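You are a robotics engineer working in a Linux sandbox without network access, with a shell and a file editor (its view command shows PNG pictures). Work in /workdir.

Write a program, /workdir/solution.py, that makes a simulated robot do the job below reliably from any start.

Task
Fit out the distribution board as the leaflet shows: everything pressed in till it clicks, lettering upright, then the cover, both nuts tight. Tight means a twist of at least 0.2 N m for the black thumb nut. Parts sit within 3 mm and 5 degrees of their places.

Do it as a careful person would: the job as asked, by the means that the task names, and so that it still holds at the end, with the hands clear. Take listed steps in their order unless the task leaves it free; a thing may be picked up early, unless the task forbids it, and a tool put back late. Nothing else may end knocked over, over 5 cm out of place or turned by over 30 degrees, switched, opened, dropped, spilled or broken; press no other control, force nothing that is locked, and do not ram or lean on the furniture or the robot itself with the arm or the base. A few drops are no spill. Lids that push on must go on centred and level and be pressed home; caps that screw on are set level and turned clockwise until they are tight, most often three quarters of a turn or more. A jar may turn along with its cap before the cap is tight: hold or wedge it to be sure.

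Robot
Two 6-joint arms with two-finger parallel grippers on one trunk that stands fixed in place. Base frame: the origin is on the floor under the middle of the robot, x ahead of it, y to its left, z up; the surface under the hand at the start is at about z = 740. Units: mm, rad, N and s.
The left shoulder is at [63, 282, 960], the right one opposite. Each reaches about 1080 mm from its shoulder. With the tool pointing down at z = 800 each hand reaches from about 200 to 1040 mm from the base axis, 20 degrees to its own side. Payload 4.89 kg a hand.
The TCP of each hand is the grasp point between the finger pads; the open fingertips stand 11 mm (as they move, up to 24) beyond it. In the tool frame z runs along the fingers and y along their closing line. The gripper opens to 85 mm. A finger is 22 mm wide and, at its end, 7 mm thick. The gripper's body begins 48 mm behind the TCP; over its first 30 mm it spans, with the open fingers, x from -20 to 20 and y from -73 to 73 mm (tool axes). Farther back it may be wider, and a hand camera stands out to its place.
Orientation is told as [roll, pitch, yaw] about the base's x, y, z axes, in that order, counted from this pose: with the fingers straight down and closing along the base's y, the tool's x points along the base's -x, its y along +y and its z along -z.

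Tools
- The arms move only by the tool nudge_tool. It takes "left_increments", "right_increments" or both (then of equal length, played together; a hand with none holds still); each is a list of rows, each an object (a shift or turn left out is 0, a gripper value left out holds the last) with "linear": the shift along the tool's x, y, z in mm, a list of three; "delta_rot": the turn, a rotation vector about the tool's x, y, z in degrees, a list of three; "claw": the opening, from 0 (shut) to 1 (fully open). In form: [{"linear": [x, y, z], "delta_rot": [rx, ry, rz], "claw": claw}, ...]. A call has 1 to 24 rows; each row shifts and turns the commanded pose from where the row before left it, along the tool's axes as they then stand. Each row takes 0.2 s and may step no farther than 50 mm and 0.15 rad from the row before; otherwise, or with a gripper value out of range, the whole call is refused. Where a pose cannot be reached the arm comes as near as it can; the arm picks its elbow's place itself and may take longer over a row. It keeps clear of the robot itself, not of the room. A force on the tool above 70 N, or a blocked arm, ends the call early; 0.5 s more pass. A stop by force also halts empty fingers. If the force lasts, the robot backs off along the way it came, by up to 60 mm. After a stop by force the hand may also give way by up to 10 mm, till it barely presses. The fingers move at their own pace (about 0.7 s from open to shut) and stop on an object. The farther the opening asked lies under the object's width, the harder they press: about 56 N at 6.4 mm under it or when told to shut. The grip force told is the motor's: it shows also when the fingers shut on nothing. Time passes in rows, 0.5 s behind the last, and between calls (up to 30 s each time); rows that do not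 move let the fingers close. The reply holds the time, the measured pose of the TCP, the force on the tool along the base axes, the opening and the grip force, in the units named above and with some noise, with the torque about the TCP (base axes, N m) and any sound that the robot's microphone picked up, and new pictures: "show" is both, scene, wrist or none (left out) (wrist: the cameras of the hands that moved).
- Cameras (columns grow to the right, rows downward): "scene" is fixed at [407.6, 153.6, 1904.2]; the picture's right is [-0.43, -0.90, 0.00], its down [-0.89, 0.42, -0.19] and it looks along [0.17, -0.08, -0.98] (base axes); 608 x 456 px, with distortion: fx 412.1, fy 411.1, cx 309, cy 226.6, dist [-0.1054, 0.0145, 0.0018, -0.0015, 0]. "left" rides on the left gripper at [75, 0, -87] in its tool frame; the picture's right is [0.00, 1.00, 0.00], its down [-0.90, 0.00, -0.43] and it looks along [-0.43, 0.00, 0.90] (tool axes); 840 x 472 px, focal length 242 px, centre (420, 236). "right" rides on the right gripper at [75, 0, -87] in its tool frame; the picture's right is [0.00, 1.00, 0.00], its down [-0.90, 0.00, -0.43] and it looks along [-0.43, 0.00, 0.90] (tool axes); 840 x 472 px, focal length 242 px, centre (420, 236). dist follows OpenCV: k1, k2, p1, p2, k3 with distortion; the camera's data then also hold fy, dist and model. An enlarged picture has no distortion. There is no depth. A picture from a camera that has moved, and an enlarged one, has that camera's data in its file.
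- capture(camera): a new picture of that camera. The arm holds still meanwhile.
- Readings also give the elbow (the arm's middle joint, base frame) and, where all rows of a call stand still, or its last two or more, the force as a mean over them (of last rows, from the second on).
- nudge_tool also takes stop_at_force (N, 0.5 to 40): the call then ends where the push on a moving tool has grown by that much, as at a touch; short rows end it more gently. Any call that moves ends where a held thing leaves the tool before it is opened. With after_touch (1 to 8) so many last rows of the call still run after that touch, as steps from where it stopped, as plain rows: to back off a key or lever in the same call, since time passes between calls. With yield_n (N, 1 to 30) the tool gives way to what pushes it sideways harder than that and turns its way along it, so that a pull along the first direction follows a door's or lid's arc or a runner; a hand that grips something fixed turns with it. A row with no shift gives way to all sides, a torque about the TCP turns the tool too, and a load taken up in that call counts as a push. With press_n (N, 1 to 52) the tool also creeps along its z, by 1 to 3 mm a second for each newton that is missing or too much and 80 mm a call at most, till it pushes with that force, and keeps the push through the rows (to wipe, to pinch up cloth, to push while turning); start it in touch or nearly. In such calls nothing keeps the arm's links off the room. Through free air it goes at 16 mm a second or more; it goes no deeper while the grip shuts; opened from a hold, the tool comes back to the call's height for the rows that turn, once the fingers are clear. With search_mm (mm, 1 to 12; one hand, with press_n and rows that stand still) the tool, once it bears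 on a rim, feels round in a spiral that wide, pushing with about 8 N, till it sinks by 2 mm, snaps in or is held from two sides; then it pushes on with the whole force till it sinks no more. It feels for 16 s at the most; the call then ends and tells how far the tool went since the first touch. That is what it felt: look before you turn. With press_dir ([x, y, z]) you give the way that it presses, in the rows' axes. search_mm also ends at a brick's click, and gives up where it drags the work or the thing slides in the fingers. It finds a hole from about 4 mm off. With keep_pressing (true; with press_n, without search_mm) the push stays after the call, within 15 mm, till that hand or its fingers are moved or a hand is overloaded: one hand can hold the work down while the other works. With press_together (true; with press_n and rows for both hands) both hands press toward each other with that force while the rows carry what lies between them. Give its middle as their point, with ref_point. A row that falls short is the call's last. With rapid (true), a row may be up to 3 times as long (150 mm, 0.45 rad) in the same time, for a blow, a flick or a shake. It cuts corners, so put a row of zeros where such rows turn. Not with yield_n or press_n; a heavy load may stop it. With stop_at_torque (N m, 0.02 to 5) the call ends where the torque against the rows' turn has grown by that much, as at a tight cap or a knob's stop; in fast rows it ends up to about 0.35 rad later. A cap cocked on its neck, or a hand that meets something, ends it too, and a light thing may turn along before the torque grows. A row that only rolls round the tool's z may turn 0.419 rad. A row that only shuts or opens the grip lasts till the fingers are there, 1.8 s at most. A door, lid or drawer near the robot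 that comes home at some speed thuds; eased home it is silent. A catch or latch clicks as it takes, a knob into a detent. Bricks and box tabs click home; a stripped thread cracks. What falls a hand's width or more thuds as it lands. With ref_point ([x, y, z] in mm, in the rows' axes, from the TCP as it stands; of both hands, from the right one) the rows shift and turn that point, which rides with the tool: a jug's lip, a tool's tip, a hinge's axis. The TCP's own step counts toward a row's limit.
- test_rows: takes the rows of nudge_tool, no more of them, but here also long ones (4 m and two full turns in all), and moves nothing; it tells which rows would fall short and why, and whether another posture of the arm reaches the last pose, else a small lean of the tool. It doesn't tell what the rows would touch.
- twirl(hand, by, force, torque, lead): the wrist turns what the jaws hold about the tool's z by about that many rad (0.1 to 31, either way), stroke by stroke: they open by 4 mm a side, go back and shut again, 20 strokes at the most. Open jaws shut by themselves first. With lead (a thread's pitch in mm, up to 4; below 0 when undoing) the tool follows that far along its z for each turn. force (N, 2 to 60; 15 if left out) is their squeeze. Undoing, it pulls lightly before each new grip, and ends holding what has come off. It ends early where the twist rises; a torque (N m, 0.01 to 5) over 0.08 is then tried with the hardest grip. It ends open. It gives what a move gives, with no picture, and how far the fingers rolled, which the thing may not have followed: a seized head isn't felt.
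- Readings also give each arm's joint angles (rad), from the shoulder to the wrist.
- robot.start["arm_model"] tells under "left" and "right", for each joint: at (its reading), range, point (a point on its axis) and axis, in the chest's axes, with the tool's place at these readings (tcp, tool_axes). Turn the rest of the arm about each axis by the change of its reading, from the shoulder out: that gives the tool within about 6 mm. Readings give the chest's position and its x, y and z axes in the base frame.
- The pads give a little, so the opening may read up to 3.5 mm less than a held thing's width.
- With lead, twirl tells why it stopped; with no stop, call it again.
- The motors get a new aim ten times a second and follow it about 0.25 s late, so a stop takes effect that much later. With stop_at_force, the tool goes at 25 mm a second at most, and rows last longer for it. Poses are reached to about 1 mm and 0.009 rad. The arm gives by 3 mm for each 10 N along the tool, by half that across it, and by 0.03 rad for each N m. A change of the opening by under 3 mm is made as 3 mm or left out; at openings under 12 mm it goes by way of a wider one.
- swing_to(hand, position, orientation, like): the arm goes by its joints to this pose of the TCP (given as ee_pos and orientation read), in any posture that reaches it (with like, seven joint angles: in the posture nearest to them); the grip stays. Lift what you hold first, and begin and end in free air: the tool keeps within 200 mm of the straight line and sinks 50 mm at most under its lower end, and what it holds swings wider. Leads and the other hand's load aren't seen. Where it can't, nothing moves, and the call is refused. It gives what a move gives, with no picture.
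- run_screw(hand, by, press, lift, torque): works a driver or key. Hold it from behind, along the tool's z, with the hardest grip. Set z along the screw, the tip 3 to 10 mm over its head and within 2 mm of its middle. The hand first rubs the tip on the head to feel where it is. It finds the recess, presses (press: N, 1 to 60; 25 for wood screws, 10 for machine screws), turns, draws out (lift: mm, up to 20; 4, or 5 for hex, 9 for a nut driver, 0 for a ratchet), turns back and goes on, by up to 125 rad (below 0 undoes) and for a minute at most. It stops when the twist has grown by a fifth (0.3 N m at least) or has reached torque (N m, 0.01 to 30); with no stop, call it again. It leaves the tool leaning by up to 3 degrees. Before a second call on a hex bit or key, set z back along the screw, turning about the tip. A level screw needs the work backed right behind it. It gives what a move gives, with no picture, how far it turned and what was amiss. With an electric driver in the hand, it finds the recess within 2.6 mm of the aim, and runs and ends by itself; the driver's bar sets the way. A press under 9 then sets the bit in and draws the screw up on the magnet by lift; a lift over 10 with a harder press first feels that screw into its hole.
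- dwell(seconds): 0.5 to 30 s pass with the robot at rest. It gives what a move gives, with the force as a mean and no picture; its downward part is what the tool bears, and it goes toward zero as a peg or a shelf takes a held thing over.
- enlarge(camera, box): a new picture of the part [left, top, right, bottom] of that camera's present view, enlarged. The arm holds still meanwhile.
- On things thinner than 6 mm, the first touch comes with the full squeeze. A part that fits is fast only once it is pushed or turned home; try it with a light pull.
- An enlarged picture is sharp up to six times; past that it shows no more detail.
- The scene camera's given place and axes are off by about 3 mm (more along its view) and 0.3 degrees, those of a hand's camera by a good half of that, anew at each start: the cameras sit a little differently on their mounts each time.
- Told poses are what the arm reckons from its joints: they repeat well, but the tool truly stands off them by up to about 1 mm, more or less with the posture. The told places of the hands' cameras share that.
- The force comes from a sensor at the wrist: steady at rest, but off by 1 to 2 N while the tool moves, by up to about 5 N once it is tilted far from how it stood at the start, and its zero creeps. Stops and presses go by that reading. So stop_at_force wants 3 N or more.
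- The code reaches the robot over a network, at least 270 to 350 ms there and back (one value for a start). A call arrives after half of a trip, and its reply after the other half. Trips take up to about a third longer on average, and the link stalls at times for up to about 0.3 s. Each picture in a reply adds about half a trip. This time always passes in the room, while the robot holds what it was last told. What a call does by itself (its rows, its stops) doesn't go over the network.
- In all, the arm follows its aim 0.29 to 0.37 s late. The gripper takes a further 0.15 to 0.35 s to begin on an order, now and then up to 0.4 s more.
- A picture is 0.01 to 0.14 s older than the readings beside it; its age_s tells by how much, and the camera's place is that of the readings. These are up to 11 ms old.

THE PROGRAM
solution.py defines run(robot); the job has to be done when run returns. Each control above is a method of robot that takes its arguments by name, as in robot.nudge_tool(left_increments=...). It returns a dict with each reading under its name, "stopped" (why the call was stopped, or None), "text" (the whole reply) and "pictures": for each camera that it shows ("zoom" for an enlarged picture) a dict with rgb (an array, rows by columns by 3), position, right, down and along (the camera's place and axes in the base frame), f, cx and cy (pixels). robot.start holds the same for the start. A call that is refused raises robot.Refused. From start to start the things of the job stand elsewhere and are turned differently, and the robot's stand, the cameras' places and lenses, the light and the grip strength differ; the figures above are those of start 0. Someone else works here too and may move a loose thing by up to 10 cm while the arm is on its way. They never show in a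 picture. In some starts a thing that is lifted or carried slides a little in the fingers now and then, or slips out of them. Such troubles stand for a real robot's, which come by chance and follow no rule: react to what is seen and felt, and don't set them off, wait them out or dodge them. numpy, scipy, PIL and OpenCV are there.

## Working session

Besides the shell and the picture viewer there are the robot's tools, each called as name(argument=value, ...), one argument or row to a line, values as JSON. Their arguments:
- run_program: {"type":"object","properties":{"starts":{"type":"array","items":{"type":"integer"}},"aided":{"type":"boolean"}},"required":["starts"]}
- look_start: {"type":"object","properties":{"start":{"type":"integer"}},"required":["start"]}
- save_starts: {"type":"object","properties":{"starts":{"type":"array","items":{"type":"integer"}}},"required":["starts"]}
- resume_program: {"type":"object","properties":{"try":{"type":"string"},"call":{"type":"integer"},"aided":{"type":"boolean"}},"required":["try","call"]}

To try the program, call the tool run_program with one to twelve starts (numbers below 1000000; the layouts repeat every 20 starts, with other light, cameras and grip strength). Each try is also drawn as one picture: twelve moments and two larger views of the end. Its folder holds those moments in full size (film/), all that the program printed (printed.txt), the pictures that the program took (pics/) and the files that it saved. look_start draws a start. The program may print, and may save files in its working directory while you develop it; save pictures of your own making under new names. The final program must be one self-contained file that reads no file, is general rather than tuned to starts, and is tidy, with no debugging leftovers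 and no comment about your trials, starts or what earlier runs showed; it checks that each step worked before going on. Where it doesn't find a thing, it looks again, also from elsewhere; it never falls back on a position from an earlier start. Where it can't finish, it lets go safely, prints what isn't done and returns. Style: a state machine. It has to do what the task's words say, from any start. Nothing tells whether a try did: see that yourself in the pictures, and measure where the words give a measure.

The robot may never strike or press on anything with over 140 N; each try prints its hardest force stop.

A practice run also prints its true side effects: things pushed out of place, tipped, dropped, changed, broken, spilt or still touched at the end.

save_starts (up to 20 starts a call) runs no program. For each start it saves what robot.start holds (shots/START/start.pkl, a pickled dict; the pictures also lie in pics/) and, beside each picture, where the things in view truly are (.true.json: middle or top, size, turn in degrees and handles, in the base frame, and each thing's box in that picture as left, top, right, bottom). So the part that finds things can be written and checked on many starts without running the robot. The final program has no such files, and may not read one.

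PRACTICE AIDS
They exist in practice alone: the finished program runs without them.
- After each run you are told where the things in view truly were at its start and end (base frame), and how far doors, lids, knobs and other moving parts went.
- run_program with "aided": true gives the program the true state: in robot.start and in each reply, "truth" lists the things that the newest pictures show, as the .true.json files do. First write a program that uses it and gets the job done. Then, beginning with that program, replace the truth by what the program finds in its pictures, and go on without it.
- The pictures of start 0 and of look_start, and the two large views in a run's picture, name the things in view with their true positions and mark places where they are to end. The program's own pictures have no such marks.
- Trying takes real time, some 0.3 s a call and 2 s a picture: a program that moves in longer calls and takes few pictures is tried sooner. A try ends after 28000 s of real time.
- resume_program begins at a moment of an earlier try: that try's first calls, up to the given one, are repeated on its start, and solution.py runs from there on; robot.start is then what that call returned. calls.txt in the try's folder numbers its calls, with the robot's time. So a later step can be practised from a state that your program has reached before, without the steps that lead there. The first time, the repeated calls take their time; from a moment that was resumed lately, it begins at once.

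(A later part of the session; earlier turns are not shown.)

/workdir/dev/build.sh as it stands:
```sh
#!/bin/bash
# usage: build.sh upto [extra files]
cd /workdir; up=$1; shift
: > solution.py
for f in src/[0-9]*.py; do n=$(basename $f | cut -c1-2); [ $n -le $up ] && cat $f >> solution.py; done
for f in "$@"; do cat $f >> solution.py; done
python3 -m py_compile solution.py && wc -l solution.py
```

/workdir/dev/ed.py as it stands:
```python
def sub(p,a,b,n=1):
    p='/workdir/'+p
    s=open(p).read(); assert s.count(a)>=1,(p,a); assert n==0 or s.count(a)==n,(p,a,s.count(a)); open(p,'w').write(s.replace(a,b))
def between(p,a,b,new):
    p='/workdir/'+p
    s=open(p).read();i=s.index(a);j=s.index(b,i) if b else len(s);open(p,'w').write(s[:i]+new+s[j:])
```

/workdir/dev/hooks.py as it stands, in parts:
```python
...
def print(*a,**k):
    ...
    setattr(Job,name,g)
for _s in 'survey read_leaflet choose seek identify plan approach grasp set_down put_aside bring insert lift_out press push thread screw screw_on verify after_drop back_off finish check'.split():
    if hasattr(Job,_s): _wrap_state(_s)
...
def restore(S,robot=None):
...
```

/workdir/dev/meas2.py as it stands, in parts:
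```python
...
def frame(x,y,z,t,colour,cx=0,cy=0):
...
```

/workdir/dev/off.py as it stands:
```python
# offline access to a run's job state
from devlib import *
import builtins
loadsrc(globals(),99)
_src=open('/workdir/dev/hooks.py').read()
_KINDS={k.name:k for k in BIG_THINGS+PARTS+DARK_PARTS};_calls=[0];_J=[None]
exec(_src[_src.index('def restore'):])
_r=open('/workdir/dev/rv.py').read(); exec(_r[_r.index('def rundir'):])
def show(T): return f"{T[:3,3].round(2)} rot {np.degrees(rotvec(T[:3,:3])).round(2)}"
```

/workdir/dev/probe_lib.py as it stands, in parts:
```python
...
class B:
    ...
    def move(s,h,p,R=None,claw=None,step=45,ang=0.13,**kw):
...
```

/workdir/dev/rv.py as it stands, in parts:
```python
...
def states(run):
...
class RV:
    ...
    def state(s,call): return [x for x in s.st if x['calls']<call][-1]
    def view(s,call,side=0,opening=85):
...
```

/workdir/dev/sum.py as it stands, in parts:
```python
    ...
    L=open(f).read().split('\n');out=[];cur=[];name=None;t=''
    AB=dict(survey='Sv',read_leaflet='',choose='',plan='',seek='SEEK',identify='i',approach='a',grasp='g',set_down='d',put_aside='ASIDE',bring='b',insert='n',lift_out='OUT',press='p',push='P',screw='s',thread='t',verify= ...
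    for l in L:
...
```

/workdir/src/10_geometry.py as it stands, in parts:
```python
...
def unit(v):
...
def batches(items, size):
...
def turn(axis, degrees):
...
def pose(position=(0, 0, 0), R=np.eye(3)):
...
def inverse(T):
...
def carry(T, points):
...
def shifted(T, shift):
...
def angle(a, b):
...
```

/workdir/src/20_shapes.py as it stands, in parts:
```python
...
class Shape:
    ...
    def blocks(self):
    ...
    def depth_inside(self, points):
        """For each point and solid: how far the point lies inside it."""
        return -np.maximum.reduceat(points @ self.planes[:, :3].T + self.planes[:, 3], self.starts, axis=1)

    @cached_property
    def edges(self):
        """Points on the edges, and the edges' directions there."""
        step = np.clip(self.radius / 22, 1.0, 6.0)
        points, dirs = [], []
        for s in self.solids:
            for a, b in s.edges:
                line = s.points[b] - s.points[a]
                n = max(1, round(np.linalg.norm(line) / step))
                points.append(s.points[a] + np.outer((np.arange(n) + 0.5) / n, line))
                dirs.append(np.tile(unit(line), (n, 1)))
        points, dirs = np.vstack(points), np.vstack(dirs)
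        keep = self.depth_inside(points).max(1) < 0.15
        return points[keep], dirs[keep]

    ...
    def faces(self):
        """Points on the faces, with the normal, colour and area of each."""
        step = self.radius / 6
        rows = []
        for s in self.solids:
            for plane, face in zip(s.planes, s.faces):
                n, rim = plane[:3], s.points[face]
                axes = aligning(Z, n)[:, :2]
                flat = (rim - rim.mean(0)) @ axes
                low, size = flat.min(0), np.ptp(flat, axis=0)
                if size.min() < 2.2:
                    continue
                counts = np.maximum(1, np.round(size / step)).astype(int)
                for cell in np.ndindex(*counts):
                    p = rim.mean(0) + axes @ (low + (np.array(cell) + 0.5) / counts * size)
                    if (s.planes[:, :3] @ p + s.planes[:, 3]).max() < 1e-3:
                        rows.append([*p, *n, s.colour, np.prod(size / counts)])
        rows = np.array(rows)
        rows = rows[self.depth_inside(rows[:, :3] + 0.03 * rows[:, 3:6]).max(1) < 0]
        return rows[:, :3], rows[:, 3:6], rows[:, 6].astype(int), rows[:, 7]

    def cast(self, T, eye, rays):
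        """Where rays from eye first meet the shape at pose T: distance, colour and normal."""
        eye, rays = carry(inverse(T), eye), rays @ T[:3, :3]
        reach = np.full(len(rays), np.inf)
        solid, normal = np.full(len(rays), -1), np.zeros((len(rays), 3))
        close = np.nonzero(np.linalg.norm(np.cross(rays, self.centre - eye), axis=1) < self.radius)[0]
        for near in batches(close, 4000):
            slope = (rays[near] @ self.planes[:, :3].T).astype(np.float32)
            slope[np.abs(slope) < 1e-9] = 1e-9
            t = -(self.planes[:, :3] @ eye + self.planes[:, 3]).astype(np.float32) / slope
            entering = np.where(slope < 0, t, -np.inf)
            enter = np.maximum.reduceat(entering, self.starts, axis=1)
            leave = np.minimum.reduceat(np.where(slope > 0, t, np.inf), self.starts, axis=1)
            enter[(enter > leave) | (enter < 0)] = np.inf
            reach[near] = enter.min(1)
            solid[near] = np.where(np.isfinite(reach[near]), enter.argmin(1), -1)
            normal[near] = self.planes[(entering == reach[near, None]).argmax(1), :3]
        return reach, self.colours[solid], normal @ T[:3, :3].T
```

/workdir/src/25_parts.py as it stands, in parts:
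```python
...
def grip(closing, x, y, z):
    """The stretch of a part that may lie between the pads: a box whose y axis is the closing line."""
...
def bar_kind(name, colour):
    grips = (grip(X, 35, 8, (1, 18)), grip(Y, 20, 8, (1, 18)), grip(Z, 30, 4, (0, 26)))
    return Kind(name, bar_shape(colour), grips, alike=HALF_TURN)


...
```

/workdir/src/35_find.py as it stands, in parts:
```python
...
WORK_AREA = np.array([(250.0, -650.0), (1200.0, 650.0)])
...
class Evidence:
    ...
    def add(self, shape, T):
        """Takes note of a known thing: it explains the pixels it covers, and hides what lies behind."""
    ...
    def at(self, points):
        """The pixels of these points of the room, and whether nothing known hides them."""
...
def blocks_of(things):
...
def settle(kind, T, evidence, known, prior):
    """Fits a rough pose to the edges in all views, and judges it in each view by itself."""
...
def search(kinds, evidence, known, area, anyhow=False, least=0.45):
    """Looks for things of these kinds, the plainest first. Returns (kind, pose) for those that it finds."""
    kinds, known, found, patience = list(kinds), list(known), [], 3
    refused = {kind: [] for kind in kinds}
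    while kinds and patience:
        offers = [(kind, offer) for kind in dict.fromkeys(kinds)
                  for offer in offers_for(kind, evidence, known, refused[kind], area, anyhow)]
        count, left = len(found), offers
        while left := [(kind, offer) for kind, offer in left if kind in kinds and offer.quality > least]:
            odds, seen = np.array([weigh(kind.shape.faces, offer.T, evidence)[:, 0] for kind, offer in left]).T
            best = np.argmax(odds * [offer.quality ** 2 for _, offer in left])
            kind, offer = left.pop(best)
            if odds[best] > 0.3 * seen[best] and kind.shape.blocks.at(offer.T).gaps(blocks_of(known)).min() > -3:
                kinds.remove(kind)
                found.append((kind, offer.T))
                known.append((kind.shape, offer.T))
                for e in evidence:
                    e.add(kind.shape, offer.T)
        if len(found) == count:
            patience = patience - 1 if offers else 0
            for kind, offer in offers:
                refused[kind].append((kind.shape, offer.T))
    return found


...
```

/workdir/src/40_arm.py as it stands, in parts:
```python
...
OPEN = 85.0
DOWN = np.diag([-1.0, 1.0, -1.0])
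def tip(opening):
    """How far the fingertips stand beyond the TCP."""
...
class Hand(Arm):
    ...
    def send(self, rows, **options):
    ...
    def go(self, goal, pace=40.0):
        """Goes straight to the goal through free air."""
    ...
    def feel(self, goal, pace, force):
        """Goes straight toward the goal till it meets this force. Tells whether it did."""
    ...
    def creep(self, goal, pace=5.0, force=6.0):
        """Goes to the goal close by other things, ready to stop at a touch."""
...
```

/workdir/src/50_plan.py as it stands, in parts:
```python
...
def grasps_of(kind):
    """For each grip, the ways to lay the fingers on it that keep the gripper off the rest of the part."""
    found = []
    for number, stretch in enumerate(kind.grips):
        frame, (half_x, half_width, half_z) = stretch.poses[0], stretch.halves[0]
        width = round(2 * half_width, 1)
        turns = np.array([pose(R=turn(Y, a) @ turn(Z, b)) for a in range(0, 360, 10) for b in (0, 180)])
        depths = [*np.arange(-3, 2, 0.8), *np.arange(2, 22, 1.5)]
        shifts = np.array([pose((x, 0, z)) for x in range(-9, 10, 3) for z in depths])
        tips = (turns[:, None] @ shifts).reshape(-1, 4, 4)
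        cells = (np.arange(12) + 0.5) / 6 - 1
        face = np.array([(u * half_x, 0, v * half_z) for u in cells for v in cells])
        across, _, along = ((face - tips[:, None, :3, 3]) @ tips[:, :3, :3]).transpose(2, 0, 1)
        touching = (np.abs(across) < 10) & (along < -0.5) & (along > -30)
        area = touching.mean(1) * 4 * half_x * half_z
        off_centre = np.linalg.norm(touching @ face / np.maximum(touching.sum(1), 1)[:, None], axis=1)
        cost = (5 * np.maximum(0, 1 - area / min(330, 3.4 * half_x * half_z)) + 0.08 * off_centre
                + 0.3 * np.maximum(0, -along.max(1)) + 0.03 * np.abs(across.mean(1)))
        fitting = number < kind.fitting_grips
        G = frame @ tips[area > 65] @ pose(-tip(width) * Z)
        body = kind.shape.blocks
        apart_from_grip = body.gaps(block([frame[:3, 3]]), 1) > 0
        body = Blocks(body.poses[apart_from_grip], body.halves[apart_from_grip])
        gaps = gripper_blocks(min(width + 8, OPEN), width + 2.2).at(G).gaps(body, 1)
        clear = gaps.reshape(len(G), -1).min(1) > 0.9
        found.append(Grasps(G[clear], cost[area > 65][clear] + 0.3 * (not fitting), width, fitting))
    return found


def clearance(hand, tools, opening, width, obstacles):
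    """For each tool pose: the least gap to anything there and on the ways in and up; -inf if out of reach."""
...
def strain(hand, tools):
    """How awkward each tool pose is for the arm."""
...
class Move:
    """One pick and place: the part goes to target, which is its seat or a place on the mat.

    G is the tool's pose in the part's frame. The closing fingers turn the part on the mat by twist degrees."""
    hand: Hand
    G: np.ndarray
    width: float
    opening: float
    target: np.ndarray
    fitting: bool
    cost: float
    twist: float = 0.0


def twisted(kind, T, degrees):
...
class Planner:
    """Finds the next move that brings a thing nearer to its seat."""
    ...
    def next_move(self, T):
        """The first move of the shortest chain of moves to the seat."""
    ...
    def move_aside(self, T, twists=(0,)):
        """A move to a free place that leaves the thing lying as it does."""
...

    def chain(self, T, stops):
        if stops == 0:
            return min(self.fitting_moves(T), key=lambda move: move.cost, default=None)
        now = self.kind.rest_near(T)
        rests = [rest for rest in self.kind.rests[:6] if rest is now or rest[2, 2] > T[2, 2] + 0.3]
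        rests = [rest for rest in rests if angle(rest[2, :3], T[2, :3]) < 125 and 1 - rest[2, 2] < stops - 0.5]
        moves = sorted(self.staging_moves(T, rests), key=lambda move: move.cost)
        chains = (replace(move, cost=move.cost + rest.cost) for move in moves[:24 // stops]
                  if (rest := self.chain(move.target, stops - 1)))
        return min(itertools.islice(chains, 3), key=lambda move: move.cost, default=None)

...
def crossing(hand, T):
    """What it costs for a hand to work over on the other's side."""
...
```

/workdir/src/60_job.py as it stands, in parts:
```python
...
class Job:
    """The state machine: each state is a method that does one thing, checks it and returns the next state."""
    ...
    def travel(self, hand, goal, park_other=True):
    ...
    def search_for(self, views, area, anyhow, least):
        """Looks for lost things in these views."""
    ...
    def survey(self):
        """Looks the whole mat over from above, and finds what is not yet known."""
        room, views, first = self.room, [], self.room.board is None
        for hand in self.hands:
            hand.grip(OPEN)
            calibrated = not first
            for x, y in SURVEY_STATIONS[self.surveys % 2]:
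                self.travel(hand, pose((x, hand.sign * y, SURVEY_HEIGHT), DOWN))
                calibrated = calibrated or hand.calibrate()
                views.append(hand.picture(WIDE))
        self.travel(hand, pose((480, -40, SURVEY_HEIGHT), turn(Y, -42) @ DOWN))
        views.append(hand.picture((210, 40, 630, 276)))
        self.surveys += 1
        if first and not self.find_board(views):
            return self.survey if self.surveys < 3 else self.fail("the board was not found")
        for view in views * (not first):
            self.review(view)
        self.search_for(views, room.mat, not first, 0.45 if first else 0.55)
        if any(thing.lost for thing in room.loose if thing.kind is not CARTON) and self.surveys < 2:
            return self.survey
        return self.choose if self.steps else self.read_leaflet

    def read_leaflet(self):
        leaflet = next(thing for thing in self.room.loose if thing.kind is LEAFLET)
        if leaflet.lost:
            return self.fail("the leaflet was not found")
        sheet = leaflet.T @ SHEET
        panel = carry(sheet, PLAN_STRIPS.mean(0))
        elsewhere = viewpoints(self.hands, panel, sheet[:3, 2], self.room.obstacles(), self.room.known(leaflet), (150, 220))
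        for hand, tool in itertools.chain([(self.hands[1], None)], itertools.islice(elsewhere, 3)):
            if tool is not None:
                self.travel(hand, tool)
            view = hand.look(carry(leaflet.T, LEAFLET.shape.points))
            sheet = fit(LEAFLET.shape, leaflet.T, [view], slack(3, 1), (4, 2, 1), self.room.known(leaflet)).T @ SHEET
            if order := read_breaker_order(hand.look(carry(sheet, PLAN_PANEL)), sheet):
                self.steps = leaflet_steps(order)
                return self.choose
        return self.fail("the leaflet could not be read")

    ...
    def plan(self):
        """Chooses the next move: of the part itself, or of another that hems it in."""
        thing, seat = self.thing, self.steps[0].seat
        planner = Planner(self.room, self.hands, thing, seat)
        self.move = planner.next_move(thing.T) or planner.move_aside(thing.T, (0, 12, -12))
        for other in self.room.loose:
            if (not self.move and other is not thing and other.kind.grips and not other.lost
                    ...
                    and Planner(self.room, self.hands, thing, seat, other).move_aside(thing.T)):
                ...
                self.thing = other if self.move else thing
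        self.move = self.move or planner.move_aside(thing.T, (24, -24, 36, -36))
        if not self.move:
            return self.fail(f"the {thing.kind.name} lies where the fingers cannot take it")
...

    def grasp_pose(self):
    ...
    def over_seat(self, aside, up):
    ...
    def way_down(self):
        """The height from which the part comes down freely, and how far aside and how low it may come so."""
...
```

```bash
cd /workdir/dev; export OMP_NUM_THREADS=1 OPENBLAS_NUM_THREADS=1; python3 - <<'E'
from ed import *
sub('src/20_shapes.py','''        """For each point and solid: how far the point lies inside it."""
        return -np.maximum.reduceat(points @ self.planes[:, :3].T + self.planes[:, 3], self.starts, axis=1)
''','''        """For each point: how far it lies inside one of the solids."""
        return np.hstack([-np.maximum.reduceat(some @ self.planes[:, :3].T + self.planes[:, 3], self.starts, axis=1).min(1)
                          for some in batches(points, 1000)])
''')
sub('src/20_shapes.py','self.depth_inside(points).max(1) < 0.15','self.depth_inside(points) < 0.15')
sub('src/20_shapes.py','rows[:, 3:6]).max(1) < 0]','rows[:, 3:6]) < 0]')
sub('src/20_shapes.py','for near in batches(close, 4000):','for near in batches(close, 1 + 2000000 // len(self.planes)):')
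sub('src/25_parts.py','grip(Z, 30, 4, (0, 26)))','grip(Z, 30, 4, (0, 27.7)))')
sub('src/35_find.py','''            if odds[best] > 0.3 * seen[best] and kind.shape.blocks.at(offer.T).gaps(blocks_of(known)).min() > -3:
''','''            overlap = -kind.shape.blocks.at(offer.T).gaps(blocks_of(known)).min()
            if odds[best] > 0.3 * seen[best] and overlap < 20 * offer.quality - 6:
''')
sub('src/50_plan.py','''        G = frame @ tips[area > 65] @ pose(-tip(width) * Z)
''','''        enough = area > min(65, half_x * half_z)
        G = frame @ tips[enough] @ pose(-tip(width) * Z)
''')
sub('src/50_plan.py','cost[area > 65][clear]','cost[enough][clear]')
sub('src/50_plan.py','''    G is the tool's pose in the part's frame. The closing fingers turn the part on the mat by twist degrees."""''',
'''    G is the tool's pose in the part's frame. The closing fingers turn the part on the mat by twist degrees.
    With no width it is a shove: the shut fingertips slide the part to its target."""''')
sub('src/50_plan.py','''    def chain(self, T, stops):''','''    def shove(self, T):
        """A shove that gives the thing more room or brings it nearer, if possible to where it can be taken."""
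        shape, offers = self.kind.shape, []
        points, centre = carry(T, shape.points), carry(T, self.kind.weight_centre)
        for yaw in range(0, 360, 30):
            way = turn(Z, yaw) @ X
            gaps = [shape.blocks.at(shifted(T, far * way)).gaps(self.off_table, 70).min() for far in range(0, 91, 10)]
            free = np.minimum.accumulate(gaps) > min(gaps[0], 3) - 1
            behind = np.append((centre + ((points - centre) @ way).min() * way)[:2], points[:, 2].min())
            for hand, steps in itertools.product(self.hands, [n for n in (3, 6, 9) if free[n]]):
                stretch = hand.stretch(np.array([pose(centre, DOWN), pose(centre + 10 * steps * way, DOWN)]))
                gain = gaps[steps] - gaps[0] - np.ptp(np.maximum(stretch, 760)) * np.sign(stretch[1] - stretch[0])
                if gain > 0 and (found := self.pusher(hand, T, behind, yaw, 10 * steps * way)):
                    tool, cost = found
                    offers.append(Move(hand, inverse(T) @ tool, 0, 0, shifted(T, 10 * steps * way), False, cost - gain / 15))
        offers.sort(key=lambda move: move.cost)
        return next((move for move in offers[:6] if self.move_aside(move.target)), offers[0] if offers else None)

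    def pusher(self, hand, T, behind, yaw, shift):
        """The best tool pose, with its cost, from which the shut fingertips shift the thing from behind."""
        turns = np.array([pose(R=turn(Y, ahead) @ turn(X, aside) @ turn(Z, yaw + roll) @ DOWN) @ pose(-tip(0) * Z)
                          for ahead in (0, -15, -30, 15) for aside in (0, -15, 15) for roll in range(0, 360, 90)])
        tips = np.array([pose(behind + up * Z - back * unit(shift)) for up in (4, 8) for back in (11, 16, 23)])
        tools = (tips[:, None] @ turns).reshape(-1, 4, 4)
        gaps = clearance(hand, tools, 0, 0, self.obstacles + self.kind.shape.blocks.at(T))
        for part in (0.3, 0.6, 1):
            gaps[gaps > 1.5] = np.minimum(gaps[gaps > 1.5], clearance(
                hand, pose(part * shift) @ tools[gaps > 1.5], 0, 0, self.obstacles) if (gaps > 1.5).any() else 0)
        cost = strain(hand, tools) + crossing(hand, T) + 15 * (1 + tools[:, 2, 2]) + np.repeat(range(6), len(turns)) / 4
        best = np.argmin(np.where(gaps > 1.5, cost - 0.2 * gaps.clip(0), np.inf))
        return (tools[best], cost[best]) if gaps[best] > 1.5 else None

    def chain(self, T, stops):''')
sub('src/60_job.py','''        self.move = self.move or planner.move_aside(thing.T, (24, -24, 36, -36))
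''','''        self.move = self.move or planner.move_aside(thing.T, (24, -24)) or planner.shove(thing.T)
''')
sub('src/60_job.py','''            return self.choose
        return self.grasp

''','''            return self.choose
        return self.grasp if move.width else self.shove

    def shove(self):
        """Slides a part that the fingers cannot take where it lies, and has it looked for again."""
        thing, hand, tool = self.thing, self.move.hand, self.grasp_pose()
        shift = self.move.target[:3, 3] - thing.T[:3, 3]
        hand.grip(0)
        hand.creep(tool @ pose(-35 * Z))
        hand.settle(tool @ pose(-35 * Z), tip(0) * Z, 0.5)
        hand.creep(tool, 3)
        hand.feel(shifted(tool, shift * (1, 1, 0)), 4, 8)
        thing.T, thing.lost = shifted(thing.T, hand.pose[:3, 3] - tool[:3, 3]), True
        hand.go(shifted(hand.pose, 4 * (Z - unit(shift))), 4)
        hand.go(hand.pose @ pose(-70 * Z), 15)
        return self.choose

''')
sub('dev/hooks.py',"approach grasp set_down","approach shove grasp set_down")
sub('dev/sum.py',"grasp='g',","grasp='g',shove='SHOVE',")
E
cat > t.py <<'E'
from off import *
import resource
def desc(m,T):
    if not m: return None
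    a,b=twisted(th.kind,T,m.twist)@m.G,m.target@m.G
    return f"{m.hand.side} w{m.width}/{m.opening} tilt {angle(a[:3,2],-Z):.0f}>{angle(b[:3,2],-Z):.0f} cost {m.cost:.1f} tip {carry(m.G,tip(m.width)*Z).round(1)} to {m.target[:3,3].round()} up {m.target[2,:3].round(1)} fit {m.fitting}"
S=[s for s in states('013_start24') if s['calls']==663 and s['state']=='plan'][0];job=restore(S);th=job.thing
for k in range(4):
    t=time.time();m=Planner(job.room,job.hands,th,job.steps[0].seat).next_move(th.T);print(desc(m,th.T),time.time()-t,resource.getrusage(0).ru_maxrss//1024)
    if not m or m.fitting: break
    th.T=m.target
job.room.assembly.edges;print(resource.getrusage(0).ru_maxrss//1024)
S=states('013_start14')[-2];job=restore(S);th=job.thing
t=time.time();job.plan();m=job.move;print(desc(m,th.T),show(job.grasp_pose()),time.time()-t);th.T=m.target
t=time.time();job.plan();m=job.move;print(desc(m,th.T),time.time()-t)
rv=RV('013_start30');S=rv.state(220);job=restore(S);th=job.thing;room=job.room
job.search_for([rv.view(c) for c in (220,222)],np.clip(th.centre[:2]+[[-180],[180]],*WORK_AREA),True,0.72);print(th.lost,th.centre)
t=time.time();job.plan();m=job.move;print(desc(m,th.T),time.time()-t)
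t=time.time();m=Planner(job.room,job.hands,th,job.steps[0].seat).shove(th.T);print(desc(m,th.T),time.time()-t,resource.getrusage(0).ru_maxrss//1024)
E
python3 t.py
```

```text
right w25.4/39.4 tilt 50>40 cost 14.4 tip [-0.  -3.4  5. ] to [ 554. -334.  753.] up [0. 1. 0.] fit False 3.3084304332733154 230
right w25.4/39.4 tilt 40>50 cost 5.0 tip [-0.  -3.5 11. ] to [ 560. -340.  740.] up [0. 0. 1.] fit False 1.0689959526062012 230
right w25.4/39.4 tilt 0>1 cost 0.1 tip [0. 0. 5.] to [ 640. -188.  816.] up [-0. -0.  1.] fit True 0.7604968547821045 230
230
left w27.7/47.7 tilt 30>30 cost 11.6 tip [-0.3 -0.5 13.8] to [505.  70. 748.] up [ 0. -1.  0.] fit False [1022.96  294.2   769.21] rot [ 79.21 130.84 -21.22] 1.2310502529144287
left w70.0/84.0 tilt 0>0 cost 13.9 tip [-0.   5.   9.5] to [503.  87. 748.] up [ 0. -1.  0.] fit False 1.9407994747161865
False [852.54  67.63 757.8 ]
left w44.0/58.0 tilt 0>0 cost 10.9 tip [ -2.  -34.8  22. ] to [565. 284. 758.] up [1. 0. 0.] fit False 2.0413429737091064
left w0/0 tilt 0>0 cost 1.6 tip [-9.8 64.1 30.8] to [816. 158. 758.] up [ 1.  0. -0.] fit False 0.6287157535552979 246
```

```bash
cd /workdir; cat > dev/x_drop.py <<'E'

# ---- development test: lets parts go over the board, to practise the recovery
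_bring=Job.bring;_asked=set();_rng=[None]
def _bring2(self):
    if _rng[0] is None: _rng[0]=np.random.default_rng(int(self.robot.start['pictures']['left']['rgb'].sum()))
    rng,key,hand=_rng[0],len(self.steps),self.move.hand
    if key not in _asked:
        _asked.add(key)
        if rng.random()<(0.6 if key<=4 else 0.22):
            high,(aside,_)=self.way_down();goal=self.over_seat(aside,high)
            back=0 if rng.random()<0.25 else rng.uniform(15,130)
            d=unit((hand.pose[:3,3]-goal[:3,3])*(1,1,0))
            self.travel(hand,shifted(goal,back*d+(25 if back else 0)*Z))
            print(f'== testdrop [{self.thing.kind.name}] t=0 call={_calls[0]} real=0 back {back:.0f} at',show(inverse(self.room.board)@hand.held_pose))
            hand.grip(min(hand.opening+8,OPEN));hand.send([{}]*2)
            raise Dropped
    return _bring(self)
_bring2.__name__='bring';Job.bring=_bring2
E
dev/build.sh 99 dev/hooks.py dev/x_drop.py
```

```text
2310 solution.py
```

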